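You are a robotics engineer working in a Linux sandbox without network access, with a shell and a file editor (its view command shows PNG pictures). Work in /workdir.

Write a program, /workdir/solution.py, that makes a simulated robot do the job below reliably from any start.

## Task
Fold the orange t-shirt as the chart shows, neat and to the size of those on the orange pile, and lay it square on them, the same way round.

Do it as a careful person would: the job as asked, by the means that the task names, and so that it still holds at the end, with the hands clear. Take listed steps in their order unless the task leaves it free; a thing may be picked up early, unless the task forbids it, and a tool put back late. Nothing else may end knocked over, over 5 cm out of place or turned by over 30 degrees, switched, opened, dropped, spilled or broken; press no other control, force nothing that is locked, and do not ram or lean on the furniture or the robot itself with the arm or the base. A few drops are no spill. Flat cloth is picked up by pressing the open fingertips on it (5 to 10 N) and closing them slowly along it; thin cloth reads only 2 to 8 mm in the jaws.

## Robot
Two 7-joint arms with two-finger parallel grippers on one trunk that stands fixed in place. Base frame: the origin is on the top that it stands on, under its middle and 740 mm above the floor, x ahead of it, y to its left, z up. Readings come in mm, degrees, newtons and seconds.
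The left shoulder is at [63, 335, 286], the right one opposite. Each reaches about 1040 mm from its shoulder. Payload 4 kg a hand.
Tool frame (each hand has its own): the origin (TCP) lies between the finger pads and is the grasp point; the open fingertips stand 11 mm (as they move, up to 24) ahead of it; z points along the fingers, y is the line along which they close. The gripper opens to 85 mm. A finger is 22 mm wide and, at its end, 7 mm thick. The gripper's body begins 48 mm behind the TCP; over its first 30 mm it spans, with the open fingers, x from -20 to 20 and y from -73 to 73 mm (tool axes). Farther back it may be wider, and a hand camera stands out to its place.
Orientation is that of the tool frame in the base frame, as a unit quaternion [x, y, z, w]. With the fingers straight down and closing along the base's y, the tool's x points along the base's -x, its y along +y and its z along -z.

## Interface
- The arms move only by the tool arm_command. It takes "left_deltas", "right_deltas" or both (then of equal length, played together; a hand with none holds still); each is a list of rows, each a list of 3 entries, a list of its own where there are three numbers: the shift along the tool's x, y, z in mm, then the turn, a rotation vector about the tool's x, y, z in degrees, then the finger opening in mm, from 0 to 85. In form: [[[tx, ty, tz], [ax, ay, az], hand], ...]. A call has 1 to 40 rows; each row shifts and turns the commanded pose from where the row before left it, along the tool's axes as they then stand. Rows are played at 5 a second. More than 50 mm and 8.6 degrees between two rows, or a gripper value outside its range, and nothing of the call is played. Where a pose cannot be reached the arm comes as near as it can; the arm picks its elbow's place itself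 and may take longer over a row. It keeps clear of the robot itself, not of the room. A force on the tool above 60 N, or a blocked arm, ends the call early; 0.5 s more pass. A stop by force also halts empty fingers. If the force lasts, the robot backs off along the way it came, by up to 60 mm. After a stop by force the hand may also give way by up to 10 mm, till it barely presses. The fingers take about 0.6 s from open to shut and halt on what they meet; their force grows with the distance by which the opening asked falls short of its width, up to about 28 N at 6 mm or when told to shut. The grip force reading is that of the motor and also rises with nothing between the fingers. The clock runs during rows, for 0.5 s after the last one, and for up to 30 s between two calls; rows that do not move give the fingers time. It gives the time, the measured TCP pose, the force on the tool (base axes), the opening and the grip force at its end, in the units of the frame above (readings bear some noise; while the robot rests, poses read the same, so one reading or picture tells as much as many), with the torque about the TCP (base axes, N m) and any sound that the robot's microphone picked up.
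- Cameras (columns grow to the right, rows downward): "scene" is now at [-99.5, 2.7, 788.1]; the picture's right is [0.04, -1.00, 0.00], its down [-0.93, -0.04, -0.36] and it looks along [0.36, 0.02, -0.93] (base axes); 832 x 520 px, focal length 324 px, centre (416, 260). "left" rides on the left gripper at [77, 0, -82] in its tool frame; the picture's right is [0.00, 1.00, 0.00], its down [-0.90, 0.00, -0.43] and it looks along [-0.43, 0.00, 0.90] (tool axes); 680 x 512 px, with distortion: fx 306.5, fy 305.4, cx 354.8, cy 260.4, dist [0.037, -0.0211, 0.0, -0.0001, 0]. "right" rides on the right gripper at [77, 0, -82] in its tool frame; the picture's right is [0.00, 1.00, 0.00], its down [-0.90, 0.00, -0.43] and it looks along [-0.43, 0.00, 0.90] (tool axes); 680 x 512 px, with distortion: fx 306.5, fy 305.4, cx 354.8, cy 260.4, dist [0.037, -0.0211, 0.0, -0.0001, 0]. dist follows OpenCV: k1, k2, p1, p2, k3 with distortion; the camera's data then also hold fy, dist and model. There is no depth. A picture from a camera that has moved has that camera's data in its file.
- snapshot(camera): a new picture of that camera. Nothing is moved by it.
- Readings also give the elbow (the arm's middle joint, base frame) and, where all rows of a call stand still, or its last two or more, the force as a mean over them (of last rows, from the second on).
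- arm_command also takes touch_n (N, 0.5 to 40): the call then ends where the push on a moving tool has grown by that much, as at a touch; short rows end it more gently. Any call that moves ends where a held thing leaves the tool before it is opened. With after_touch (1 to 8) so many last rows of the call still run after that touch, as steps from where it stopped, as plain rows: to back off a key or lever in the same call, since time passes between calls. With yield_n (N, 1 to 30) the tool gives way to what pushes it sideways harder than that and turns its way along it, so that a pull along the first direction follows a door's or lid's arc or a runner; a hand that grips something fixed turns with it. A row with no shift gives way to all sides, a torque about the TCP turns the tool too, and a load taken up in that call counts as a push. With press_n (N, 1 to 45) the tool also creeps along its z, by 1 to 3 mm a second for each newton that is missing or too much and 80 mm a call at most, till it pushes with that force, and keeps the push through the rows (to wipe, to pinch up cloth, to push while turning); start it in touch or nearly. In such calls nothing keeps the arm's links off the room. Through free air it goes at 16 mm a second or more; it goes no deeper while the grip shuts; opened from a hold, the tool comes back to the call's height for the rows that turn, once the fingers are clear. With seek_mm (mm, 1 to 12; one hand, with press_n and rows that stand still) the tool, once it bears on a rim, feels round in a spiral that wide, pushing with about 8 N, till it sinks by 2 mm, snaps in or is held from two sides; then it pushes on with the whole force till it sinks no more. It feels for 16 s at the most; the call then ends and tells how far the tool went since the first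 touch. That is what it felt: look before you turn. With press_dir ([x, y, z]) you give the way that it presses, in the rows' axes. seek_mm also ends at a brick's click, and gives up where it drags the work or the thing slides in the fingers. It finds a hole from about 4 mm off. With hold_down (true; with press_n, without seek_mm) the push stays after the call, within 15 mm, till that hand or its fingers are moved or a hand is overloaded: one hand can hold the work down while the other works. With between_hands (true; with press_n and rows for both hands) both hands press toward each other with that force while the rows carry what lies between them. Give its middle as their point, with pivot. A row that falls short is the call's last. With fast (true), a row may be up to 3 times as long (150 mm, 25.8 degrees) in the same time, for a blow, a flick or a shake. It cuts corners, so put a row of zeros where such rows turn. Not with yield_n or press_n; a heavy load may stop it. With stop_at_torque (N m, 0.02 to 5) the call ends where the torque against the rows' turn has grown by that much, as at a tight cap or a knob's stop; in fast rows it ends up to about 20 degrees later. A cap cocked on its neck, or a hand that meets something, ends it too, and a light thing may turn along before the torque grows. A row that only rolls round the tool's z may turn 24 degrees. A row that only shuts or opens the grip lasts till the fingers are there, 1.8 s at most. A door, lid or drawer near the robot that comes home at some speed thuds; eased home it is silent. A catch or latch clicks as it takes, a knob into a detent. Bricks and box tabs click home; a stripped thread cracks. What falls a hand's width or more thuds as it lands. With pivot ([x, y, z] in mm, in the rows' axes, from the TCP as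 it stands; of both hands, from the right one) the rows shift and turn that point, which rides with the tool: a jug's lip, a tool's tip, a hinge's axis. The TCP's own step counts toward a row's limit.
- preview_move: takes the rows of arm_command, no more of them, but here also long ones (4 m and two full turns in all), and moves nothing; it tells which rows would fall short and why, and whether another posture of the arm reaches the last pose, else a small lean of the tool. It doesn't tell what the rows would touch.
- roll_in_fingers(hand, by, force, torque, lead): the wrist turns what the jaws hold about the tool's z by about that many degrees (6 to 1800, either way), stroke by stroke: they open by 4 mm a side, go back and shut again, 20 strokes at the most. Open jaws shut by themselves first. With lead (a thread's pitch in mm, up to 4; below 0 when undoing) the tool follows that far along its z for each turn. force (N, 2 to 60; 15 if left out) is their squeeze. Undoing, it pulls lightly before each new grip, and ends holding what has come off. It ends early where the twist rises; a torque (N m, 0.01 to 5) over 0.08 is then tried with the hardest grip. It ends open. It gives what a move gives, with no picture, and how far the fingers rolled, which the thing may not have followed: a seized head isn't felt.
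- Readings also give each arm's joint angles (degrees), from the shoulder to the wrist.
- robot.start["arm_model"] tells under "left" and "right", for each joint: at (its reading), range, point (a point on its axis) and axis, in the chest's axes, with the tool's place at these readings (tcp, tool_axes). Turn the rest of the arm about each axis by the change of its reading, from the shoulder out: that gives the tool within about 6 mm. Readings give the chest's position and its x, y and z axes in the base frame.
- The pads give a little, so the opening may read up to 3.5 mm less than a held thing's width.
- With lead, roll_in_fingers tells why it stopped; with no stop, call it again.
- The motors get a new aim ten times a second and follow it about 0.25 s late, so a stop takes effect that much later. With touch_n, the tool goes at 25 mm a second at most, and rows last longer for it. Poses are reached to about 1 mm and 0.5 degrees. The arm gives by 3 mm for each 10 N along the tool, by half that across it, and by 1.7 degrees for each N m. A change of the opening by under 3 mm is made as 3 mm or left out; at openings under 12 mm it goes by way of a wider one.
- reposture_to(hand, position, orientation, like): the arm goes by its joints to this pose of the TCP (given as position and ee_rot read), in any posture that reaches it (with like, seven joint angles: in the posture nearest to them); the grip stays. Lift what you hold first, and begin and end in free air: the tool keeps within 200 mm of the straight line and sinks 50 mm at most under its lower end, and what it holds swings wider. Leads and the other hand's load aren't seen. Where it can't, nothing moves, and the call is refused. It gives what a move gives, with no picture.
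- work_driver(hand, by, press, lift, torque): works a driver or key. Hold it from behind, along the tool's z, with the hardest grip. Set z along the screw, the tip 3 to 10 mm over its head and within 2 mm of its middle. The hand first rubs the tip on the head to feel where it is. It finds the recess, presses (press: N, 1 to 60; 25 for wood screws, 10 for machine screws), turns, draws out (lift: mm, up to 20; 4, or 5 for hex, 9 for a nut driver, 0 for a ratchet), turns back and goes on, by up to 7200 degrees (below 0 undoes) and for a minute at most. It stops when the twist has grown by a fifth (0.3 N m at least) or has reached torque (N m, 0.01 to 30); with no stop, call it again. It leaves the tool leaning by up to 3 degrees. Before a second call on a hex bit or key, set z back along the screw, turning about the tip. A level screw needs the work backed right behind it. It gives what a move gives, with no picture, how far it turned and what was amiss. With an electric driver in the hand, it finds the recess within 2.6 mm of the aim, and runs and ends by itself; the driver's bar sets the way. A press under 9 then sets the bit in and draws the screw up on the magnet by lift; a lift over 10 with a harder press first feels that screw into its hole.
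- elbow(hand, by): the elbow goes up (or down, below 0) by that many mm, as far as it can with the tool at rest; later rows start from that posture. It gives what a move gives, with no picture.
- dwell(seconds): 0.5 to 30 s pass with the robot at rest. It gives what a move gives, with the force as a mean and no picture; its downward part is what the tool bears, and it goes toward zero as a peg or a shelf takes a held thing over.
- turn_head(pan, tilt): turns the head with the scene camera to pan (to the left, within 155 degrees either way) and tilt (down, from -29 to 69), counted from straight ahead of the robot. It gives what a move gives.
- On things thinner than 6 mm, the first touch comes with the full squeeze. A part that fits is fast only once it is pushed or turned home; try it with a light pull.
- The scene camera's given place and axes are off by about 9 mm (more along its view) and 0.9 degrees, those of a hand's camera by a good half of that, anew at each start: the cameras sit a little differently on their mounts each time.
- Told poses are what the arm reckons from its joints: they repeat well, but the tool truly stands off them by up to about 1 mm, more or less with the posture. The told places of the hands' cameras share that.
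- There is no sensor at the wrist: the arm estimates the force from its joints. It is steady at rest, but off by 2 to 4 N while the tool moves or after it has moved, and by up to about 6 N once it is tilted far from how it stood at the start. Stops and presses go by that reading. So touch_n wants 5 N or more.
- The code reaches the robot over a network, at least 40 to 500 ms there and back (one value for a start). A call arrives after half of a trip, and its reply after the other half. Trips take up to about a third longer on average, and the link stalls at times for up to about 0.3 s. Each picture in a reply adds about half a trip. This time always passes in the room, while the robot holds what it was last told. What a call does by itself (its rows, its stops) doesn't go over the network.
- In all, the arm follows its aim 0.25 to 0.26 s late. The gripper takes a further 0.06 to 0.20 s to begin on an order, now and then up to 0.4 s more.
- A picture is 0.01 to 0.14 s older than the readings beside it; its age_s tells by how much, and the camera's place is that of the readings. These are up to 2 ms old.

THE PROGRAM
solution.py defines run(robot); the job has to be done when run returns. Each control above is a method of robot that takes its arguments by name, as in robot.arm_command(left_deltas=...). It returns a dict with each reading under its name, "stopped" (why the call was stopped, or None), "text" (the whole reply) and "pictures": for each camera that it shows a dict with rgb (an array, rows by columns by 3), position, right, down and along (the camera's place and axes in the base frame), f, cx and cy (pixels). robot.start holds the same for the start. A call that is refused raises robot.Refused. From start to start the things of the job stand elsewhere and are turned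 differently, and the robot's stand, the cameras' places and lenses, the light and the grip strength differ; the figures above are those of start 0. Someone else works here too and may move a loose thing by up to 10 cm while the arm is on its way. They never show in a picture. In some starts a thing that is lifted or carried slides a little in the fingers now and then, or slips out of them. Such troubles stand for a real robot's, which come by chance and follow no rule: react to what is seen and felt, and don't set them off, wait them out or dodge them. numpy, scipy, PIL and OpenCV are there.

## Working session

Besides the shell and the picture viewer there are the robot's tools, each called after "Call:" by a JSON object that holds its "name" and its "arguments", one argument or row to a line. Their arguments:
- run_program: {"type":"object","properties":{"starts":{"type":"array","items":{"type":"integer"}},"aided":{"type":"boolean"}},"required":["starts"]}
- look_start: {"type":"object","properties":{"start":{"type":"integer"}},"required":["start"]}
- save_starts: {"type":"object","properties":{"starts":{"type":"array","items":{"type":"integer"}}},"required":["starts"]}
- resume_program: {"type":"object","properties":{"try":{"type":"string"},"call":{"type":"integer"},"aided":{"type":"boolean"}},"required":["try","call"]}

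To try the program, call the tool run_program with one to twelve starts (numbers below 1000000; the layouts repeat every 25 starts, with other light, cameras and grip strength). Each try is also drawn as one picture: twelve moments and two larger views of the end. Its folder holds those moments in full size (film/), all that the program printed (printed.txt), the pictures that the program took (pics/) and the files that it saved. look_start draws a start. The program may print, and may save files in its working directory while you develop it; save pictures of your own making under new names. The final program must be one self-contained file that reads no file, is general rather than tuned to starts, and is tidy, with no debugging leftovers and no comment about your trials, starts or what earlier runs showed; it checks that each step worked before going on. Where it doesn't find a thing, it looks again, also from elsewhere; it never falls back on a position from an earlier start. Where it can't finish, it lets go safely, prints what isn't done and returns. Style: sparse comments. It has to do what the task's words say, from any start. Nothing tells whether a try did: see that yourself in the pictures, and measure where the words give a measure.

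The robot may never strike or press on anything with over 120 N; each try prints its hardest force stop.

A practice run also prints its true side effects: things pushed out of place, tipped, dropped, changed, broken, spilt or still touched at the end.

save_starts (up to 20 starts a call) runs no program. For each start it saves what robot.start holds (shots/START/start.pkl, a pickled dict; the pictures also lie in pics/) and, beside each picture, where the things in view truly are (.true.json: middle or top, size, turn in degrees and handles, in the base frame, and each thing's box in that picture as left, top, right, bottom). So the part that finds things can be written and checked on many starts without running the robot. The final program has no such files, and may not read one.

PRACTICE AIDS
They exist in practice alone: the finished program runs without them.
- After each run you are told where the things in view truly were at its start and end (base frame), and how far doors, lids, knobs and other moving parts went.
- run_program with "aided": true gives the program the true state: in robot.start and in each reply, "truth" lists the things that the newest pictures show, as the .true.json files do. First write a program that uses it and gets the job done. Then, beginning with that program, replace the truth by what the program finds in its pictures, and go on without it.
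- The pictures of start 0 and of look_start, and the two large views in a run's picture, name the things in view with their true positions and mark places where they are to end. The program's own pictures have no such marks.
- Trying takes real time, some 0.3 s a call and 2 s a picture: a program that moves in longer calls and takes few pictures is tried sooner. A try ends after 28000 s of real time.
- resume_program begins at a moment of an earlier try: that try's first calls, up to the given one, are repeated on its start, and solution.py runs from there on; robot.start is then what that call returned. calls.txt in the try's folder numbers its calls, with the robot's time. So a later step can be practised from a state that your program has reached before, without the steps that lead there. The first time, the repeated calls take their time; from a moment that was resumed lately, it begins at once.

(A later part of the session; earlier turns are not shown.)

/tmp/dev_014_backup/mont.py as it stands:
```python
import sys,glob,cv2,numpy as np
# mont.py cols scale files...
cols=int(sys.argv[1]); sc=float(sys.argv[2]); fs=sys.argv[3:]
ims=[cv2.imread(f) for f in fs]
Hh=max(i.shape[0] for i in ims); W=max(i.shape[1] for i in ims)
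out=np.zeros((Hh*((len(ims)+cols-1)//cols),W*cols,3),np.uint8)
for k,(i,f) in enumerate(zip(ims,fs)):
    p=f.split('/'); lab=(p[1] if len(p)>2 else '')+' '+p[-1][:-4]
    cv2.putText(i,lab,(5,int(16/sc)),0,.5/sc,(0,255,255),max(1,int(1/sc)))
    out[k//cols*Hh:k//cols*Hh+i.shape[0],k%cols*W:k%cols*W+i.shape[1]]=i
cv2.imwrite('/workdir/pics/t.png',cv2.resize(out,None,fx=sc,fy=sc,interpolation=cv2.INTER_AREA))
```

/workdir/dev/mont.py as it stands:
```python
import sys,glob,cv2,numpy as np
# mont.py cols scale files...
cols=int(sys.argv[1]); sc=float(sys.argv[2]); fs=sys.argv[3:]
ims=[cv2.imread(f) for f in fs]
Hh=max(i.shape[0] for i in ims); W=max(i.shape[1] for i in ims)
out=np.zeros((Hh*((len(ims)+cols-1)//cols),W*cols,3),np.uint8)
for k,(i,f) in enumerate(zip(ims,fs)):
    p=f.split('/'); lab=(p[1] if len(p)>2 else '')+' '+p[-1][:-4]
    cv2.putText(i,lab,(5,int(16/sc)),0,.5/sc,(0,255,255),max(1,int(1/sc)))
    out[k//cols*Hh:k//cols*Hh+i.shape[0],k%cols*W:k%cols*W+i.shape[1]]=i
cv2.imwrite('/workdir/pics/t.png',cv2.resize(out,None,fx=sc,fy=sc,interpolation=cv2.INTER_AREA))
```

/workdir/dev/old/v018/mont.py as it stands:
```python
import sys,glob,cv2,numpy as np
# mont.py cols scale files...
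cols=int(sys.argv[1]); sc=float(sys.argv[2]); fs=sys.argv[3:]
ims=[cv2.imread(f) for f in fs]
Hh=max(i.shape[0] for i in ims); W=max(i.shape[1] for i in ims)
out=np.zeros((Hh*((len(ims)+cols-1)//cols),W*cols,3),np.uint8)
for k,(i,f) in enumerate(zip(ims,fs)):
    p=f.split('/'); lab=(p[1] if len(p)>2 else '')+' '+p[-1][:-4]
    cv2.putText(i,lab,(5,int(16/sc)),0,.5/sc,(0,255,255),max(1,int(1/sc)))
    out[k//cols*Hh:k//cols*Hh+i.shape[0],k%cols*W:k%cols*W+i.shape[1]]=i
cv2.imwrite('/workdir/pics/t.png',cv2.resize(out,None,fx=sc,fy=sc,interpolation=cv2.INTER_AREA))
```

```bash
cd /workdir; cat dev/sides.py; python3 dev/sides.py 019 0,2,3,4,6,8,9,11,14,16,20,23; cat dev/vision.py
```

```text
import sys,re,json,numpy as np
exec(open('/workdir/solution.py').read().split('# ---------------------------------------------------------------- motion')[0])
for s in sys.argv[2].split(','):
    T=open(f'/workdir/runs/{sys.argv[1]}_start{s}/log.txt').read().split('\n')
    for i,x in enumerate(T):
        m=re.match(r'side (\S+) (\S+) (\S+) (\S+)',x)
        if not m: continue
        side=int(m[1]); F=Frame(eval(m[2]),float(m[3])); on=-side*F.v
        J=[k for k in range(i,len(T)) if T[k].startswith('crease')]
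        if not J: continue
        j=J[0]; rows=[y for y in T[i:j] if y.startswith('t=')]
        def get(x,h): m=re.search(r'\| '+h[0]+r' (\[.*?\]) e\S+ F(\[.*?\]) w(\S+)',x); return (np.array(eval(m[1]),float),eval(m[2]),float(m[3])) if m else None
        k=max(n for n,y in enumerate(rows) if get(y,'left') and get(y,'left')[2]<12)
        out=[]
        for h in HANDS:
            p,_,w=get(rows[k],h); q=get(rows[k+2],h)[0]; ax=tool_axes(q); y=ax[:,1]*np.sign(ax[:2,1]@on)
            low=min((q[:3]-y*a+b*ax[:,0])[2] for a in (13,20) for b in (-11,11))
            out.append((F.local(p)[0],'v %3d fwd %3.0f side %3.0f low %2.0f w %.1f'%(side*F.local(p)[1],p[4:]@on,p[4:]@way(p[3]),low,w)))
        out.sort(); print('%2s'%s,'%2d'%side,m[4],'| hem',out[0][1],'| sleeve',out[1][1],'|',T[j])
 0  1 [[20,164],[344,208]] | hem v  76 fwd -15 side  -0 low 13 w 3.2 | sleeve v  33 fwd  11 side  -9 low 14 w 3.2 | crease [110,111,106,104]
 0 -1 [[20,-172],[385,-238]] | hem v  68 fwd  -7 side  -5 low 11 w 2.4 | sleeve v   2 fwd -14 side  16 low 12 w 3.2 | crease [116,114,108,105]
 2  1 [[20,174],[380,226]] | hem v  65 fwd -14 side  -0 low 13 w 3.2 | sleeve v  15 fwd -16 side   7 low 13 w 3.2 | crease [92,103,103,100]
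 2 -1 [[20,-172],[358,-249]] | hem v  68 fwd -12 side  -1 low 11 w 2.3 | sleeve v -10 fwd -17 side   8 low 13 w 3.2 | crease [108,102,92,79]
 3 -1 [[20,-175],[367,-224]] | hem v  68 fwd   3 side  -5 low 10 w 2.3 | sleeve v  16 fwd -16 side   1 low 12 w 3.3 | crease [110,106,95,88]
 3  1 [[20,174],[386,228]] | hem v  65 fwd -16 side   6 low 14 w 2.3 | sleeve v  10 fwd -11 side  -0 low 12 w 3.3 | crease [118,120,117,110]
 4  1 [[20,165],[344,234]] | hem v  74 fwd -24 side  -2 low 18 w 2.8 | sleeve v   1 fwd   8 side  -9 low 13 w 4.0 | crease [98,106,103,99]
 4 -1 [[20,-175],[343,-255]] | hem v  61 fwd -14 side  -1 low 10 w 2.5 | sleeve v -19 fwd -16 side   5 low 12 w 2.5 | crease [106,99,87,76]
 6 -1 [[20,-175],[366,-214]] | hem v  68 fwd  -4 side   4 low  9 w 3.0 | sleeve v  24 fwd -16 side   0 low 12 w 3.0 | crease [102,96,81,72]
 6  1 [[20,172],[386,215]] | hem v  69 fwd -18 side   8 low 14 w 2.3 | sleeve v  26 fwd -14 side   3 low 12 w 3.4 | crease [116,119,112,108]
 8  1 [[20,168],[368,254]] | hem v  71 fwd -15 side   0 low 13 w 2.9 | sleeve v -13 fwd -15 side   0 low 12 w 3.1 | crease [106,109,105,89]
 8 -1 [[20,-173],[347,-273]] | hem v  65 fwd -17 side   1 low 13 w 2.4 | sleeve v -36 fwd -11 side  -7 low 12 w 2.4 | crease [104,105,97,90]
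 9  1 [[20,172],[343,219]] | hem v  67 fwd -15 side   0 low 13 w 3.2 | sleeve v  21 fwd   9 side  -9 low 14 w 3.2 | crease [88,100,102,102]
 9 -1 [[20,-170],[386,-233]] | hem v  69 fwd  -7 side   6 low 11 w 3.5 | sleeve v   7 fwd -14 side  15 low 12 w 3.2 | crease [111,99,82,62]
11  1 [[20,172],[345,226]] | hem v  66 fwd -15 side   0 low 13 w 4.0 | sleeve v  11 fwd   9 side  -8 low 14 w 4.8 | crease [91,101,102,102]
11 -1 [[20,-170],[360,-258]] | hem v  67 fwd -10 side  -7 low 11 w 3.5 | sleeve v -23 fwd -16 side   8 low 16 w 3.3 | crease [110,98,86,72]
14  1 [[20,168],[343,221]] | hem v  73 fwd -15 side   1 low 13 w 3.1 | sleeve v  24 fwd   8 side -10 low 14 w 4.0 | crease [89,101,104,101]
14 -1 [[20,-176],[352,-257]] | hem v  63 fwd  -7 side  -5 low 11 w 2.4 | sleeve v -18 fwd -16 side   6 low 13 w 1.9 | crease [123,110,91,73]
16  1 [[20,176],[367,219]] | hem v  65 fwd -16 side   0 low 13 w 2.8 | sleeve v  21 fwd -15 side   1 low 13 w 3.6 | crease [111,114,111,104]
16 -1 [[20,-172],[344,-214]] | hem v  67 fwd -16 side   0 low 12 w 2.4 | sleeve v  24 fwd -15 side  -0 low 12 w 3.2 | crease [108,112,109,111]
20  1 [[20,166],[381,212]] | hem v  74 fwd -15 side   0 low 13 w 3.1 | sleeve v  21 fwd -18 side   4 low 15 w 2.7 | crease [107,108,100,92]
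20 -1 [[20,-171],[386,-237]] | hem v  68 fwd  -7 side   8 low 11 w 2.3 | sleeve v   1 fwd -14 side  17 low 13 w 3.5 | crease [103,102,93,83]
23 -1 [[20,-175],[370,-217]] | hem v  66 fwd   4 side   7 low 10 w 3.1 | sleeve v  19 fwd -16 side  -0 low 12 w 3.6 | crease [97,103,99,98]
23  1 [[20,174],[380,259]] | hem v  65 fwd -14 side   4 low 11 w 2.3 | sleeve v -20 fwd  -3 side   2 low 13 w 2.9 | crease [97,108,108,105]


# ---------------------------------------------------------------- vision

# The flat shirt, in a frame at the middle of its hem; side is always the sign of v on the side meant.
LENGTH, SHOULDER_LINE, HALF_WIDTH, COLLAR_TIP, SLEEVE = 480., 468., 176., 54., vec(365, 262)
OUTLINE = vec((0, HALF_WIDTH), (287, HALF_WIDTH), (287, 215), SLEEVE, (415, 205), (LENGTH, COLLAR_TIP))
OUTLINE = np.r_[OUTLINE, OUTLINE[::-1] * vec(1, -1)]


class View:
    """A picture with its camera; error is the mount's shift (mm) and turn (degrees) in camera axes."""

    def __init__(self, picture, error=np.zeros(6)):
        self.picture, self.rgb = picture, np.ascontiguousarray(picture["rgb"])
        axes = np.array([picture["right"], picture["down"], picture["along"]], float).T
        self.place = np.array(picture["position"], float) + axes @ error[:3]
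        self.axes = axes @ Rotation.from_rotvec(error[3:], degrees=True).as_matrix()
        self.focal = vec(picture["f"], picture.get("fy", picture["f"]))
        self.centre = vec(picture["cx"], picture["cy"])
        self.dist = np.array(picture.get("dist", np.zeros(5)), float)

    def pixels(self, points):
        d = (np.asarray(points, float) - self.place) @ self.axes
        p = d[..., :2] / d[..., 2:].clip(1)
        r2 = (p * p).sum(-1, keepdims=True)
        k1, k2, p1, p2, k3 = self.dist
        q = p * (1 + r2 * (k1 + r2 * (k2 + r2 * k3)) + 2 * (p @ vec(p2, p1))[..., None]) + r2 * vec(p2, p1)
        return np.where(r2 < 3, q * self.focal + self.centre, -1e3)

    def ground(self, pixels, z):
        p = ((np.asarray(pixels, float) - self.centre) / self.focal).reshape(-1, 1, 2)
        p = cv2.undistortPoints(p, np.eye(3), self.dist).reshape(-1, 2)
        rays = np.c_[p, np.ones(len(p))] @ self.axes.T
        hits = self.place + rays * ((z - self.place[2]) / rays[:, 2:].clip(None, -1e-3))
        return hits[:, :2].reshape(np.shape(pixels))

    def sample(self, image, grid, z):
        """The image at a grid of points on the level z; zero outside the picture."""
        p = self.pixels(raised(grid, z)).astype(np.float32)
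        return cv2.remap(image, p[..., 0], p[..., 1], cv2.INTER_LINEAR)

    def orange(self):
        """Above 0.5 on orange cloth."""
        r, g, b = np.moveaxis(cv2.GaussianBlur(self.rgb.astype(np.float32), (0, 0), .7), -1, 0)
        return ((r - g) / (r + g + 12) / .44).clip(0, 1) * (b < .62 * r + 8)

    def cloth(self, grid, z):
        """1 on orange cloth, -1 on anything light, 0 where black fingers or the picture's rim hide it."""
        red = self.rgb[..., 0].astype(np.float32)
        light = self.sample(cv2.erode(red, np.ones((7, 7))), grid, z) > .6 * np.percentile(red, 80)
        return np.where(self.sample(self.orange(), grid, z) > .5, 1., -1. * light)

    def coloured(self):
        """Above 0.5 on anything of a strong colour."""
        rgb = cv2.GaussianBlur(self.rgb.astype(np.float32), (0, 0), 1.)
        return np.ptp(rgb, axis=-1) / (rgb.max(-1) + 30) * 1.15

    def blank(self, points):
        """Paints over what lies within these points' hull."""
        self.rgb = cv2.fillConvexPoly(self.rgb.copy(), np.int32(hull(self.pixels(points))), (90, 90, 90))

    def outlines(self, z, least, measure=orange):
        """The orange patches' outlines on the level z, largest first."""
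        fine = cv2.resize(measure(self), None, fx=2, fy=2, interpolation=cv2.INTER_LINEAR) > .5
        contours = cv2.findContours(fine.astype(np.uint8), cv2.RETR_EXTERNAL, cv2.CHAIN_APPROX_NONE)[0]
        shapes = [self.ground((c[:, 0] - .5) / 2, z) for c in contours if len(c) > 40]
        return [evenly(s) for s in sorted(shapes, key=area, reverse=True) if least < area(s) < 3e5]


def area(outline):
    return cv2.contourArea(outline.astype(np.float32))


def hull(outline):
    return cv2.convexHull(outline.astype(np.float32))[:, 0].astype(float)


def depth_in(outline, points):
    """How far inside the outline each point lies; below zero outside."""
    contour = outline.astype(np.float32)
    depths = [cv2.pointPolygonTest(contour, (float(x), float(y)), True) for x, y in points.reshape(-1, 2)]
    return np.reshape(depths, points.shape[:-1])


def along(polygon, step):
    loop = np.vstack([polygon, polygon[:1]])
    run = np.r_[0, np.cumsum(norm(np.diff(loop, axis=0)))]
    return np.stack([np.interp(np.arange(0, run[-1], step), run, column) for column in loop.T], -1)


def evenly(outline):
    """Smoothed, anticlockwise, with a point every 2 mm."""
    loop = along(ndimage.gaussian_filter1d(outline, 1.5, axis=0, mode="wrap"), 2.)
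    return loop if cv2.contourArea(loop.astype(np.float32), True) > 0 else loop[::-1]


def fit_line(points):
    """A point on the line and its direction, heedless of strays."""
    dx, dy, x, y = cv2.fitLine(points.astype(np.float32), cv2.DIST_WELSCH, 3, .01, .01).ravel()
    return vec(x, y), vec(dx, dy)


def crossing(a, b):
    return a[0] + a[1] * (left_of(b[1]) @ (b[0] - a[0])) / (left_of(b[1]) @ a[1])


def corners(loop, reach=30):
    """Sharp corners with straight sides: (point, inward direction, place along the outline)."""
    before, after = np.roll(loop, reach, 0) - loop, np.roll(loop, -reach, 0) - loop
    opening = (angle(before) - angle(after)) % 360
    found = []
    for i in np.flatnonzero((opening == ndimage.minimum_filter1d(opening, 41, mode="wrap")) & (opening < 122)):
        sides = [loop[(i + s * np.arange(5, reach + 6)) % len(loop)] for s in (-1, 1)]
        lines = [fit_line(s) for s in sides]
        bow = max(abs((s - p) @ left_of(d)).max() for s, (p, d) in zip(sides, lines))
        point = crossing(*lines)
        if bow < 4 and norm(point - loop[i]) < 12:
            found.append((point, unit(unit(before[i]) + unit(after[i])), 2. * i))
    return found


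# The hem's corners as the wearer's right and left one, and the directions from them into the cloth.
Hem = namedtuple("Hem", "corners inward outline")


def find_hem(view):
    found = []
    for loop in view.outlines(3., 40000.):
        for a, b in product(corners(loop), repeat=2):
            span, run = norm(a[0] - b[0]), (b[2] - a[2]) % (2. * len(loop))
            if 280 < span < 390 and run < 1.2 * span:
                found.append((abs(span - 335) + abs(run - 350), Hem(vec(b[0], a[0]), vec(b[1], a[1]), loop)))
    return min(found, key=lambda f: f[0])[1] if found else None


def find_neck(loop, expected):
    """The frame at the middle between the collar's tips; of all notches, the one most like the expected."""
    bulges = np.sort(cv2.convexHull(loop.astype(np.float32), returnPoints=False).ravel())
    found = []
    for i, j in zip(bulges, np.roll(bulges, -1)):
        arc = loop[np.arange(i, i + (j - i) % len(loop) + 1) % len(loop)]
        neck = Frame((arc[0] + arc[-1]) / 2, angle(arc[-1] - arc[0]) - 90)
        shift, turn = norm(neck.origin - expected.origin), abs(wrap(neck.degrees - expected.degrees))
        if 70 < norm(arc[-1] - arc[0]) < 135 and 7 < -neck.local(arc)[:, 0].min() < 45 and shift < 190 and turn < 45:
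            found.append((shift + 3 * turn, neck))
    if found:
        return min(found, key=lambda f: f[0])[1]
    # With one tip bent over, the other one still stands out.
    u, v = max(expected.local(loop), key=lambda point: point[0] - .1 * abs(point[1]))
    if abs(u) > 70 or abs(abs(v) - COLLAR_TIP) > 40:
        raise Failed("the shirt's collar is not to be seen")
    return Frame(expected.at(u, v - np.sign(v) * COLLAR_TIP), expected.degrees)


def border(points, axis, sign, low, high):
    """The outermost coordinate `axis` of an outline, as a line in the other one from low to high."""
    bands = [points[abs(points[:, 1 - axis] - at) < 2.5] for at in np.arange(low, high, 4.)]
    rim = [band[(sign * band[:, axis]).argmax()][[1 - axis, axis]] for band in bands if len(band)]
    if len(rim) < 4:
        raise Failed("an edge of the shirt is not where it should be")
    (x, y), (dx, dy) = fit_line(np.array(rim))
    return np.poly1d([dy / dx, y - x * dy / dx])


def front_edge(view, on_table):
    """The longest straight border, light inside, that has all the given points inside."""
    grid = on_table.mean(0) + lattice(*[np.arange(-700, 701, 4)] * 2)
    grey = view.sample(view.rgb.astype(np.float32).mean(-1), grid, 0.)
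    plain = ndimage.minimum_filter((grey > 0) & (view.sample(view.orange(), grid, 0.) < .4), 9)
    fall = -np.stack(np.gradient(ndimage.gaussian_filter(np.log(grey + 4), 1.2)), -1)
    steep = norm(fall)
    ridge = plain & (steep > .02) & (steep > .8 * ndimage.maximum_filter(steep, 3))
    points, directions = grid[ridge], angle(fall[ridge])
    best = np.zeros(len(points), bool)
    for degrees in np.arange(0, 360, .7):
        offsets = points @ way(degrees)
        fits = (abs(wrap(directions - degrees)) < 15) & (offsets > (on_table @ way(degrees)).max())
        if fits.sum() > best.sum():
            counts = np.convolve(np.bincount((offsets[fits] // 4 + 400).astype(int)), [1, 1, 1])
            fits &= abs(offsets - (counts.argmax() - 400.5) * 4) < 6
            best = max(best, fits, key=np.sum)
    if best.sum() < 120:
        return None
    point, direction = fit_line(points[best])
    inward = left_of(direction) * np.sign(left_of(direction) @ (on_table.mean(0) - point))
    return Frame(point, angle(inward))


def find_spread(loop, expected, side):
    """The spread shirt's frame, from its neck, its hem and the flank on a side that lies open."""
    neck = find_neck(loop, Frame(expected.at(LENGTH), expected.degrees))
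    degrees = expected.degrees if abs(wrap(neck.degrees - expected.degrees)) < 15 else neck.degrees
    frame = Frame(neck.origin - LENGTH * way(degrees), degrees)
    for _ in range(3):
        points = frame.local(loop)
        origin = frame.at(border(points, 0, -1, -70, 70)(0), border(points, 1, side, 40, 240)(20) - side * HALF_WIDTH)
        frame = Frame(origin, angle(neck.origin - origin))
    return frame


def find_strip(loop, expected):
    """The frame of the shirt with both sides folded in."""
    middle = sum(border(expected.local(loop), 1, side, 20, 430) for side in (-1, 1)) / 2
    frame = Frame(expected.at(0., middle(0)), expected.degrees + np.degrees(np.arctan(middle[1])))
    return Frame(frame.at(border(frame.local(loop), 0, -1, -70, 70)(0)), frame.degrees)


def lying(views, grid, z):
    """Where one view shows cloth and none the bare table."""
    votes = np.array([view.cloth(grid, z) for view in views])
    log_votes(votes)  # DEV
    return (votes.max(0) > 0) & (votes.min(0) >= 0)


def find_shoulders(views, expected, v):
    """The frame on the shoulders' edge at v."""
    grid = lattice(np.arange(-100, 90), np.arange(-170, 171))
    mask = ndimage.binary_opening(lying(views, expected.world(grid), 5.), iterations=2)
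    contours = cv2.findContours(mask.astype(np.uint8), cv2.RETR_EXTERNAL, cv2.CHAIN_APPROX_NONE)[0]
    if not contours:
        raise Failed("the shoulders are not to be seen")
    points, middle = max(contours, key=cv2.contourArea)[:, 0, ::-1] + grid[0, 0], 0.
    for _ in range(3):
        ends = vec(*[border(points, 0, 1, at - 14, at + 14)(at) for at in middle + v])
        middle = np.mean([border(points, 1, side, u - 70, u - 18)(u - 30) for side, u in zip((-1, 1), ends)])
    slant = np.degrees(np.arctan(np.diff(ends) / np.diff(v))).item()
    return Frame(expected.at(ends.mean(), middle), expected.degrees - np.clip(slant, -6, 6))


# A folded shirt: its frame stands in the middle, mark is the middle of its round print.
Folded = namedtuple("Folded", "frame length width mark")


def fit_box(loop, degrees):
    rim = along(hull(loop), 2.)
    box = Frame(rim.mean(0), degrees)
    for _ in range(2):
        ends = [border(box.local(rim), 0, sign, -70, 70) for sign in (-1, 1)]
        flanks = [border(box.local(rim), 1, sign, -80, 80) for sign in (-1, 1)]
        slant = np.degrees(np.arctan((sum(flanks)[1] - sum(ends)[1]) / 4))
        box = Frame(box.at(sum(ends)(0) / 2, sum(flanks)(0) / 2), box.degrees + slant)
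    return Folded(box, (ends[1] - ends[0])(0), (flanks[1] - flanks[0])(0), None)


def find_print(view, rim, z):
    """The middle of the round print inside a convex outline."""
    grid = lattice(*[np.arange(low, high, 1.5) for low, high in zip(rim.min(0), rim.max(0))])
    inside = cv2.fillConvexPoly(np.zeros(grid.shape[:2], np.uint8), np.int32((rim - grid[0, 0]) / 1.5)[:, ::-1], 1)
    room = 1.5 * ndimage.distance_transform_edt(inside & (view.sample(view.orange(), grid, z) < .5))
    return grid[room > .7 * room.max()].mean(0) if 35 < room.max() < 65 else None


def find_pile(view, z, near):
    """The top shirt's print lies toward its fold end."""
    for loop in sorted(view.outlines(z, 22000.), key=lambda o: norm(o.mean(0) - near)):
        rim = hull(loop)
        middle, sides, degrees = cv2.minAreaRect(rim.astype(np.float32))
        boxy = 160 < min(sides) and max(sides) < 320 and area(rim) > .86 * np.prod(sides)
        mark = find_print(view, rim, z) if boxy else None
        if mark is not None:
            return fit_box(loop, degrees + 90 * round(wrap(angle(middle - mark) - degrees) / 90))._replace(mark=mark)
    return None
```

```bash
cd /workdir; grep -n -B6 -A3 'hardest at 60' runs/019_start14/log.txt | cut -c1-330 | head -30; echo; tail -22 runs/019_start8/log.txt | cut -c1-250; head -5 runs/019_start9/calls.txt | cut -c1-200
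```

```text
30-t=100.9 r=267  | l [270,-19,5,177,0,0] e1/0 F[2,0,-1] w39.6 | r [248,-294,7,177,-12,1] e1/0 F[-1,2,2] w40.8
31-t=104.6 r=321  | l [271,-21,3,177,0,0] e2/0 F[2,-2,9] w2.4 | r [248,-294,5,177,-12,1] e0/0 F[-1,0,7] w3.1
32-t=111.9 r=421  | l [476,262,487,119,7,0] e3/1 F[-4,-4,-2] w1.9 | r [179,112,486,119,-4,10] e4/0 F[2,2,1] w3.1
33-   elbow right [92,43] 2.0 [54,19,-28,49,3,105,-140]
34-t=119.9 r=489  | l [415,-120,12,100,0,0] e2/0 F[-4,-1,0] w1.9 | r [77,-168,16,100,-5,-14] e5/0 F[4,0,0] w2.9
35-t=121.3 r=501 stopped in row 1 (left hand): the force on the tool passed its limit at 60 N (the readings are from after the stop); the commanded pose is now the measured one | l [414,-122,12,99,0,0] e2/1 F[0,-1,-2] w36.0 | r [78,-167,16,100,-5,-14] e2/0 F[-2,-1,1] w36.0
36:   !! [40,55,-23,77,23,53,13] [76,30,-2,143,-3,21,-156] [414,-122,12,99,0,0,78,-167,16,100,-5,-14] ['stops so far: 1, the hardest at 60 N', 'stopped in row 1 (left hand): the force on the tool passed its limit at 60 N (the readings are from after the stop); the commanded pose is now the measured one']
37-t=124.0 r=516  | l [396,144,255,146,0,0] e3/0 F[0,-1,-1] w36.0 | r [211,-306,255,125,-3,-7] e1/0 F[-1,0,0] w36.0
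38-   elbow right [83,31] 1.9 [35,-16,10,126,8,76,-84]
39-t=128.4 r=542  | l [379,479,330,205,0,0] e1/0 F[-1,-2,-2] w36.0 | r [380,-479,331,156,0,0] e1/0 F[-2,0,1] w36.0
--
207-## hang t=0 [[367, -627, 299], [347, -433, 285], [329, -507, 206], [349, -580, 197]] [365, -532, 290] top 314.0 c [[377, -438, 109], [327, -431, 249], [322, -666, 111], [381, -670, 242]]
208-t=504.7 r=2873  | l [124,-470,59,86,-10,-18] e3/1 F[3,-1,0] w6.5 | r [142,-644,56,96,19,2] e2/0 F[1,2,6] w7.6
209-## laid t=0 [[138, -656, 73], [128, -458, 67], [194, -523, 46], [215, -592, 53]] [144, -560, 70] top 90.0 c [[296, -434, 51], [126, -440, 60], [130, -686, 81], [326, -667, 43]]
210-t=506.1 r=2899  | l [110,-471,55,86,-13,-18] e2/1 F[1,-1,0] w35.2 | r [128,-647,48,96,19,2] e1/0 F[1,0,2] w35.5
211-t=507.7 r=2920  | l [70,-477,58,86,-23,-20] e1/0 F[0,-1,-1] w35.2 | r [86,-650,47,96,19,2] e1/0 F[1,0,-1] w35.5
212-t=509.8 r=2940  | l [134,-362,152,114,-34,-11] e359/39 F[2,-1,-2] w35.2 | r [137,-619,161,106,15,1] e143/18 F[0,2,1] w35.5
213:   !! [61,64,-24,38,-14,80,-4] [-76,10,19,125,-24,51,38] [134,-362,152,114,-34,-11,137,-619,161,106,15,1] ["left hand out of reach, approached as far as the arm can: row 6 (row 6: the arm would meet the robot's body; short by 45.0 mm and 4.0 degrees)", 'stops so far: 1, the hardest at 60 N']
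214-t=510.7 r=2941  | l [133,-362,151,114,-34,-11] e447/44 F[2,-1,-2] w35.2 | r [147,-614,174,108,15,1] e158/21 F[-1,-1,-1] w35.5
215:   !! [61,64,-24,38,-14,80,-4] [-73,7,18,124,-22,52,34] [133,-362,151,114,-34,-11,147,-614,174,108,15,1] ["left hand out of reach, approached as far as the arm can: row 1 (row 1: the arm would meet the robot's body; short by 45.0 mm and 4.0 degrees)", 'stops so far: 1, the hardest at 60 N']
216-t=514.2 r=2946  | l [242,51,279,152,-11,-9] e1/0 F[1,0,-3] w35.2 | r [248,-555,281,129,8,1] e1/0 F[0,0,0] w35.5
217-t=517.7 r=2950  | l [380,478,331,205,0,0] e1/1 F[1,-2,-1] w35.2 | r [380,-479,330,155,0,0] e0/0 F[-1,0,0] w35.5
218-t=524.6 r=2959  | l [380,479,330,205,0,0] e1/0 F[1,-1,-2] w35.2 | r [223,-598,320,121,0,0] e2/0 F[0,0,1] w85.2

t=198.6 r=1125  | l [136,-223,13,151,7,-2] e1/0 F[-1,1,-1] w25.2 | r [468,-293,10,151,7,15] e1/0 F[0,1,-1] w24.5
t=202.1 r=1136  | l [240,74,248,174,4,-2] e2/0 F[0,-1,0] w25.2 | r [431,-373,232,152,4,9] e1/0 F[-2,1,0] w24.5
t=204.7 r=1140  | l [380,479,331,205,0,0] e1/0 F[1,-1,0] w25.2 | r [381,-478,330,155,0,0] e1/0 F[0,2,0] w24.5
## strip t=0 [[503, -275, 8], [452, -356, 20], [177, -117, 18], [129, -207, 17]] [70, -97, 2] top 26.0 c [[116, -17, 8], [34, -190, 10], [439, -406, 7], [530, -225, 7]]
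crease [104,105,97,90]
strip ['-96', '-102', '-99', '-98', '105', '99', '99', '97']
take 157 {'left': '[530,-258,11,254,-17,-28]', 'right': '[443,-383,6,64,-7,4]'}
t=216.0 r=1153  | l [535,-255,59,254,-16,-28] e6/0 F[0,0,0] w38.4 | r [444,-383,56,64,-7,4] e1/0 F[-2,0,1] w38.4
t=217.0 r=1157  | l [530,-258,13,254,-17,-28] e0/0 F[1,0,-1] w38.4 | r [443,-384,6,64,-7,4] e1/0 F[-1,1,0] w38.4
t=219.6 r=1193  | l [513,-255,10,254,-16,-29] e6/1 F[4,0,6] w1.2 | r [429,-376,4,63,-7,3] e2/1 F[2,0,7] w4.3
t=225.2 r=1248  | l [368,-170,152,254,4,-13] e6/1 F[1,2,1] w1.2 | r [299,-305,156,63,5,-4] e3/1 F[2,1,0] w2.9
RETRY fold_hem an edge of the shirt is not where it should be
t=230.1 r=1304  | l [513,-255,25,254,-16,-29] e1/0 F[1,2,0] w0.7 | r [430,-376,19,63,-6,3] e2/0 F[0,0,4] w2.9
t=231.3 r=1325  | l [522,-259,20,254,-16,-29] e1/0 F[1,1,2] w25.9 | r [438,-380,16,63,-7,3] e1/0 F[-4,2,2] w25.9
t=233.0 r=1357  | l [559,-278,22,254,-12,-31] e1/1 F[1,0,1] w25.9 | r [476,-399,16,63,-6,3] e0/0 F[-1,3,-1] w25.9
t=235.9 r=1382  | l [482,50,250,233,-6,-18] e1/0 F[0,1,1] w25.9 | r [435,-434,220,103,-4,2] e1/0 F[-1,2,-2] w25.9
t=238.6 r=1386  | l [382,479,329,205,0,0] e2/0 F[2,0,0] w25.9 | r [380,-479,330,155,0,0] e1/0 F[-1,2,-2] w25.9
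RETRY fold_hem an edge of the shirt is not where it should be
t=239.6 r=1389  | l [381,478,331,205,0,0] e1/0 F[1,0,0] w25.9 | r [381,-479,330,155,0,0] e1/0 F[-1,1,-2] w25.9
RETRY fold_hem an edge of the shirt is not where it should be
FAILED an edge of the shirt is not where it should be
t=240.6 r=1392  | l [379,479,329,204,0,0] e1/0 F[1,0,0] w25.9 | r [379,-479,330,155,0,0] e1/0 F[0,1,-1] w25.9
1 3.5 s arm_command
2 6.8 s arm_command
3 8.6 s reposture_to
4 10.3 s reposture_to
5 11.7 s turn_head
```

```bash
cd /workdir; cat dev/refus.py dev/probe.py; python3 dev/refus.py 019 2>&1 | cut -c1-200 | tail -70; ls runs/019_start8/pics | tail -12
```

```text
import sys; sys.path.insert(0,'/workdir/dev')
from fk import *
exec(open('/workdir/dev/motion.py').read())
np.set_printoptions(precision=0,suppress=True)
for f in sorted(glob.glob('/workdir/runs/%s*/log.txt'%sys.argv[1])):
    for l in open(f):
        m=re.match(r'\s+!! (\S+) (\S+) (\S+) (.*)',l)
        if not m or 'meet' not in m[4]: continue
        ql,qr,p=eval(m[1]),eval(m[2]),np.array(eval(m[3]),float); a,b=parts('left',ql),parts('right',qr)
        r=sorted((seg(*a[i],*b[j])+(i,j) for i in a for j in b))
        dev=[norm(arm_shape(h,p[6*k:6*k+6])[0][13]-x['upper'][1]) for k,(h,x) in enumerate(zip(HANDS,(a,b)))]
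        A,B=arm_shape('left',p[:6])[0],arm_shape('right',p[6:])[0]; g=norm(A[:,None]-B)-ARM_RADII[:,None]-ARM_RADII
        print(f.split('/')[-2][4:],'body' if 'body' in m[4] else 'arm ','dev',np.array(dev),'model gap %.0f'%g.min(),tuple(map(int,np.unravel_index(g.argmin(),g.shape))),' | '.join('%s(%.1f)-%s(%.1f) %.0f'%(i,s,j,t,d) for d,s,t,i,j in r[:2]))

def run(robot):
    import json,re
    seed=int(robot.start['pictures']['scene']['f']*100); rng=np.random.default_rng(seed); a=Arms(robot); out=[]
    a.travel({'left':vec(400,400,330,180,0,0),'right':vec(400,-480,330,160,0,0)},{'left':30.,'right':30.}); a.raise_elbows()
    def rnd(h,p,lean):
        l=way(rng.uniform(0,360))*lean*np.sqrt(rng.uniform()); return np.r_[p,heading(h,p)+180+rng.uniform(-150,150),l]
    for g in range(8):
        col=g%2
        while True:
            r=rnd('right',vec(rng.uniform(60,400),rng.uniform(-700,-600),rng.uniform(160,300)) if col else vec(rng.uniform(330,480),rng.uniform(-250,0),rng.uniform(180,300)),35)
            if arm_strain('right',r,[])[1].max()==0: break
        a.travel({'right':r}); a.raise_elbows(); r=a.pose['right']
        cands=[]
        for k in ((0,0,1) if col else (2,)):
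            N=3000; U=lambda lo,hi: rng.uniform(lo,hi,N)
            p=[np.c_[U(0,200),U(-520,-330),U(70,300)],np.c_[U(40,130),U(-60,280),U(40,120)],r[:3]+rng.normal(0,90,(N,3))*[1,1,.3]][k]
            l=way(U(0,360) if k else U(170,270))*([70,40,45][k]*np.sqrt(U(0,1)))[:,None]; q=np.c_[p,heading('left',p)+180+U(-150,150),l]
            s=q+np.c_[unit(rng.normal(0,1,(N,3))*[1,1,.2])*140,np.zeros((N,3))]; R=np.tile(r,(N,1)); w=strain(np.c_[q,R],[]).max(-1)
            ok=(np.minimum(s[:,2],q[:,2])>40)&(arm_shape('left',q)[1].max(-1)<=0)&(w>32)&(w<65)&(strain(np.c_[s,R],[],8).max(-1)==0)
            cands+=[(k,q[i],s[i]) for i in np.flatnonzero(ok)[:5 if col else 14]]
        log('cands',[c[0] for c in cands])
        for k,q,s in cands:
            up=s.copy(); up[2]=max(s[2],200); mid=(a.pose['left']+up)/2; mid[0]+=100
            path,_=a.route({'left':[(mid,LOOSE),(up,ROUGHLY),(s,FIXED)]},6)
            if strain(path[1:],[],0).max()>3: continue
            lead=path[np.unique(np.linspace(1,len(path)-1,12).round().astype(int)),:6]; fine=np.linspace(s,q,29)[1:]
            poses=np.vstack([a.pose['left'],lead,fine]); axes=tool_axes(poses); back=np.swapaxes(axes[:-1],1,2)
            sh=(back@np.diff(poses[:,:3]-TCP_TO_TIP*axes[...,2],axis=0)[...,None])[...,0]; tu=Rotation.from_matrix(back@axes[1:]).as_rotvec(degrees=True)
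            try: t=robot.preview_move(left_deltas=[[x.tolist(),y.tolist(),30.] for x,y in zip(sh,tu)])['text']
            except robot.Refused as e: t='REFUSED '+str(e)
            out.append(dict(k=int(k),lead=len(lead),s=s.tolist(),q=q.tolist(),r=r.tolist(),text=t,qr=a.reply['right_joint angles']))
            json.dump(out,open('probe.json','w'))
start0 body dev [47. 63.] model gap 68 (8, 16) fing(0.1)-col(0.6) 106 | grip(1.0)-col(0.6) 107
start0 body dev [47. 39.] model gap 70 (8, 16) fing(0.2)-col(0.6) 107 | grip(1.0)-col(0.6) 107
start0 body dev [78. 48.] model gap 114 (4, 2) fing(0.1)-col(0.5) 109 | grip(1.0)-col(0.5) 110
start0 body dev [48. 66.] model gap 64 (9, 16) fing(0.1)-col(0.6) 109 | grip(1.0)-col(0.6) 109
start0 body dev [69. 15.] model gap 89 (4, 2) fing(0.3)-col(0.4) 105 | grip(1.0)-col(0.4) 106
start0 body dev [31. 15.] model gap 102 (4, 2) fing(0.2)-col(0.4) 111 | grip(1.0)-col(0.4) 111
start0 body dev [31. 17.] model gap 111 (4, 2) fing(0.2)-col(0.4) 111 | grip(1.0)-col(0.4) 111
start0 body dev [31. 19.] model gap 118 (4, 2) fing(0.2)-col(0.4) 111 | grip(1.0)-col(0.4) 112
start0 body dev [31. 19.] model gap 124 (4, 2) fing(0.2)-col(0.4) 111 | grip(1.0)-col(0.4) 112
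start0 body dev [25.  6.] model gap 148 (1, 16) fing(1.0)-col(0.5) 72 | grip(1.0)-col(0.6) 120
start11 body dev [56. 67.] model gap 56 (8, 16) grip(0.9)-col(0.6) 111 | fing(0.0)-col(0.6) 111
start11 body dev [56. 23.] model gap 56 (8, 16) grip(0.9)-col(0.6) 118 | fing(0.0)-col(0.6) 118
start11 body dev [56. 24.] model gap 57 (8, 16) grip(0.9)-col(0.6) 118 | fing(0.0)-col(0.6) 118
start11 body dev [56. 23.] model gap 56 (8, 16) grip(0.9)-col(0.6) 118 | fing(0.0)-col(0.6) 118
start11 body dev [56. 24.] model gap 56 (8, 16) grip(0.9)-col(0.6) 118 | fing(0.0)-col(0.6) 118
start11 body dev [56. 25.] model gap 57 (8, 16) grip(0.9)-col(0.6) 118 | fing(0.0)-col(0.6) 118
start11 body dev [56. 22.] model gap 56 (8, 16) grip(0.9)-col(0.6) 112 | fing(0.0)-col(0.6) 112
start11 body dev [56. 23.] model gap 56 (8, 16) grip(0.9)-col(0.6) 112 | fing(0.0)-col(0.6) 112
start11 body dev [56. 23.] model gap 56 (8, 16) grip(0.9)-col(0.6) 112 | fing(0.0)-col(0.6) 112
start11 body dev [56. 24.] model gap 56 (8, 16) grip(0.9)-col(0.6) 112 | fing(0.0)-col(0.6) 112
start11 body dev [56. 22.] model gap 56 (8, 16) grip(0.9)-col(0.6) 112 | fing(0.0)-col(0.6) 113
start11 body dev [56. 22.] model gap 56 (8, 16) grip(0.9)-col(0.6) 112 | fing(0.0)-col(0.6) 113
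start14 body dev [50. 16.] model gap 110 (5, 16) fing(1.0)-col(0.6) 87 | grip(1.0)-col(0.7) 121
start14 body dev [51. 10.] model gap 110 (5, 16) fing(1.0)-col(0.6) 87 | grip(1.0)-col(0.7) 121
start20 body dev [49. 69.] model gap 63 (9, 16) grip(0.5)-col(0.6) 113 | fing(0.0)-col(0.5) 115
start20 body dev [47. 36.] model gap 64 (9, 16) grip(0.7)-col(0.6) 110 | fing(0.0)-col(0.5) 111
start20 body dev [33. 37.] model gap 106 (4, 2) grip(0.9)-col(0.4) 116 | fing(0.0)-col(0.4) 116
start20 body dev [34. 39.] model gap 111 (4, 2) grip(0.9)-col(0.4) 110 | fing(0.0)-col(0.4) 110
start20 body dev [49. 17.] model gap 145 (1, 16) fing(1.0)-col(0.5) 82 | grip(1.0)-col(0.7) 120
start20 body dev [50.  9.] model gap 145 (1, 16) fing(1.0)-col(0.5) 77 | grip(1.0)-col(0.7) 117
start20 body dev [50.  8.] model gap 145 (5, 16) fing(1.0)-col(0.5) 77 | grip(1.0)-col(0.7) 117
start20 body dev [50.  2.] model gap 144 (5, 16) fing(1.0)-col(0.5) 77 | grip(1.0)-col(0.7) 117
start23 arm  dev [100.  70.] model gap 30 (15, 9) fore(0.6)-fore(0.4) 143 | wrist(0.0)-upper(0.6) 151
start3 arm  dev [313. 114.] model gap 21 (15, 9) wrist(0.0)-upper(0.6) 132 | fore(1.0)-upper(0.6) 132
start3 arm  dev [227.  46.] model gap 21 (15, 9) kcam(1.0)-col(0.8) 137 | fore(1.0)-upper(0.3) 139
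start3 body dev [116.  40.] model gap 121 (16, 11) col(0.4)-fing(0.4) 117 | col(0.5)-grip(1.0) 118
start3 body dev [51. 34.] model gap 123 (16, 11) col(0.4)-fing(0.2) 113 | col(0.4)-grip(1.0) 113
start3 body dev [46. 40.] model gap 125 (16, 11) col(0.4)-fing(0.4) 119 | col(0.4)-grip(1.0) 121
start3 body dev [41. 40.] model gap 126 (16, 11) col(0.4)-fing(0.4) 119 | col(0.4)-grip(1.0) 121
start3 body dev [73. 60.] model gap 124 (16, 11) col(0.5)-fing(0.1) 120 | col(0.5)-grip(1.0) 120
start3 body dev [41. 61.] model gap 123 (16, 11) col(0.4)-fing(0.4) 113 | col(0.5)-grip(1.0) 114
start3 body dev [40. 54.] model gap 127 (16, 11) col(0.4)-fing(0.1) 109 | col(0.5)-grip(1.0) 109
start3 body dev [36. 54.] model gap 127 (16, 11) col(0.4)-fing(0.1) 108 | col(0.4)-grip(1.0) 108
start3 body dev [31. 54.] model gap 128 (3, 0) col(0.4)-fing(0.1) 108 | col(0.4)-grip(1.0) 108
start3 body dev [96. 37.] model gap 124 (16, 11) col(0.4)-fing(0.3) 115 | col(0.5)-grip(1.0) 116
start3 body dev [68. 37.] model gap 124 (16, 11) col(0.4)-fing(0.3) 115 | col(0.5)-grip(1.0) 115
start3 body dev [32. 37.] model gap 124 (16, 11) col(0.4)-fing(0.3) 115 | col(0.5)-grip(1.0) 115
start4 arm  dev [100.  81.] model gap 19 (15, 9) wrist(0.2)-upper(0.3) 134 | kcam(1.0)-upper(0.1) 137
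start4 body dev [18. 53.] model gap 86 (8, 16) grip(0.0)-col(0.8) 111 | wrist(1.0)-col(0.8) 111
start6 arm  dev [103. 109.] model gap 27 (15, 9) fore(0.6)-fore(0.4) 126 | wrist(0.0)-upper(0.7) 136
start9 body dev [52. 65.] model gap 119 (1, 3) fing(0.7)-col(0.3) 98 | grip(1.0)-col(0.4) 102
start9 body dev [39.  6.] model gap 148 (5, 16) fing(1.0)-col(0.5) 73 | grip(1.0)-col(0.6) 113
start9 body dev [45.  4.] model gap 147 (5, 16) fing(1.0)-col(0.5) 83 | grip(1.0)-col(0.6) 124
106_scene.json
106_scene.png
107_scene.json
107_scene.png
113_left.json
113_left.png
114_right.json
114_right.png
121_scene.json
121_scene.png
123_scene.json
123_scene.png
```

```bash
cd /workdir; grep -n -E '^survey|^plan|^side|^## strip|^drag |^crease|^dragged' runs/019_start9/log.txt | cut -c1-330; grep -n -B3 -A3 '^## strip' runs/019_start9/log.txt | cut -c1-120; awk '$2>190 && $2<245' runs/019_start9/calls.txt | tr '\n' ';'; cat dev/build.py; python3 dev/mont.py 2 1.0 runs/019_start8/pics/113_left.png runs/019_start8/pics/114_right.png; ls pics | head
```

```text
20:survey hand right [-5.5, -2.0, -1.9, -0.1, -0.1, 0.2] [0.3, -0.5, -6.5, 0.0, 0.1, -0.2] scene [-1.6, -0.1, -8.5, 0.0, -0.1, 0.6] top 35.9 pile [149,-532] 167.4 [231,206] [-39,5] edge -380 -179.9 clutter [[-231,-351],[-222,-245],[-214,-140]] 3
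23:plan 1 [210,70,100] [150,40,100] [236,52,91] 165.0 5 913 BEST
41:side 1 [244,-177] 100 [[20,172],[343,219]]
58:crease [88,100,102,102]
59:drag [[50,90],[385,102]]
79:dragged [[-8,-9],[472,-10]]
80:side -1 [202,-202] 100 [[20,-170],[386,-233]]
94:## strip t=0 [[246, -185, 16], [161, -202, 19], [75, 131, 16], [125, 163, 23]] [83, 256, 2] top 34.0 c [[174, 276, 8], [-20, 209, 3], [109, -221, 3], [311, -168, 6]]
95:crease [111,99,82,62]
96:drag [[50,-110],[385,-66]]
108:dragged [[4,-14],[480,49]]
111:drag [[50,-115],[385,-115]]
122:dragged [[-2,-29],[478,-18]]
91-t=245.4 r=1279  | l [278,370,292,168,4,7] e1/1 F[0,0,0] w27.3 | r [323,-373,291,199,1,-4] e0/0 F[2,0,-1] w27.5
92-   elbow left [133,12] 2.6 [3,-16,2,118,8,73,9]
93-t=250.1 r=1319  | l [380,479,330,205,0,0] e1/0 F[1,1,1] w27.3 | r [381,-478,330,155,0,0] e1/0 F[2,2,0] w27.5
94:## strip t=0 [[246, -185, 16], [161, -202, 19], [75, 131, 16], [125, 163, 23]] [83, 256, 2] top 34.0 c [[174, 276, 8]
95-crease [111,99,82,62]
96-drag [[50,-110],[385,-66]]
97-take 21 {'right': '[295,-135,7,100,0,0]', 'left': '[193,198,10,100,-3,16]'}
72 190.7 s elbow;73 191.8 s arm_command;74 200.3 s arm_command;75 202.2 s arm_command;76 203.4 s arm_command;77 204.9 s arm_command;78 207.0 s arm_command;79 208.7 s arm_command;80 210.8 s elbow;81 212.4 s elbow;82 214.8 s arm_command;83 216.3 s elbow;84 218.5 s reposture_to;85 222.1 s reposture_to;86 222.3 s snapshot;87 222.6 s snapshot;88 223.0 s snapshot;89 227.9 s arm_command;90 229.3 s elbow;91 230.7 s arm_command;92 234.4 s arm_command;93 236.6 s arm_command;94 238.5 s arm_command;95 239.7 s arm_command;96 241.2 s arm_command;97 243.3 s arm_command;import sys,json,pickle,re
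mode=sys.argv[1] if len(sys.argv)>1 else 'dev'
parts=['motion','arms','vision']+(['devlog'] if mode=='dev' else [])+['plan','job']
s=''.join(open('/workdir/dev/'+f+'.py').read() for f in parts)
if mode=='dev':
    env={}; exec(open('/workdir/dev/var.txt').read(),env); d=env['PER']
    f={i:round(pickle.load(open(f'/workdir/shots/{i}/start.pkl','rb'))['pictures']['scene']['f'],2) for i in d}
    assert len(set(f.values()))==len(f)
    s=s.replace('__VAR__',repr(env['BASE'])).replace('__PER__',repr({f[i]:v for i,v in d.items()}))
else:
    s=''.join(l for l in s.splitlines(True) if not l.rstrip().endswith('# DEV'))
    assert 'VAR' not in s and 'log' not in s.replace('np.log','')
open(sys.argv[2] if len(sys.argv)>2 else '/workdir/solution.py','w').write(s)
a.png
b.png
chart.png
m0.png
m12.png
m18.png
m6.png
maps.png
t.png
t1.png
```

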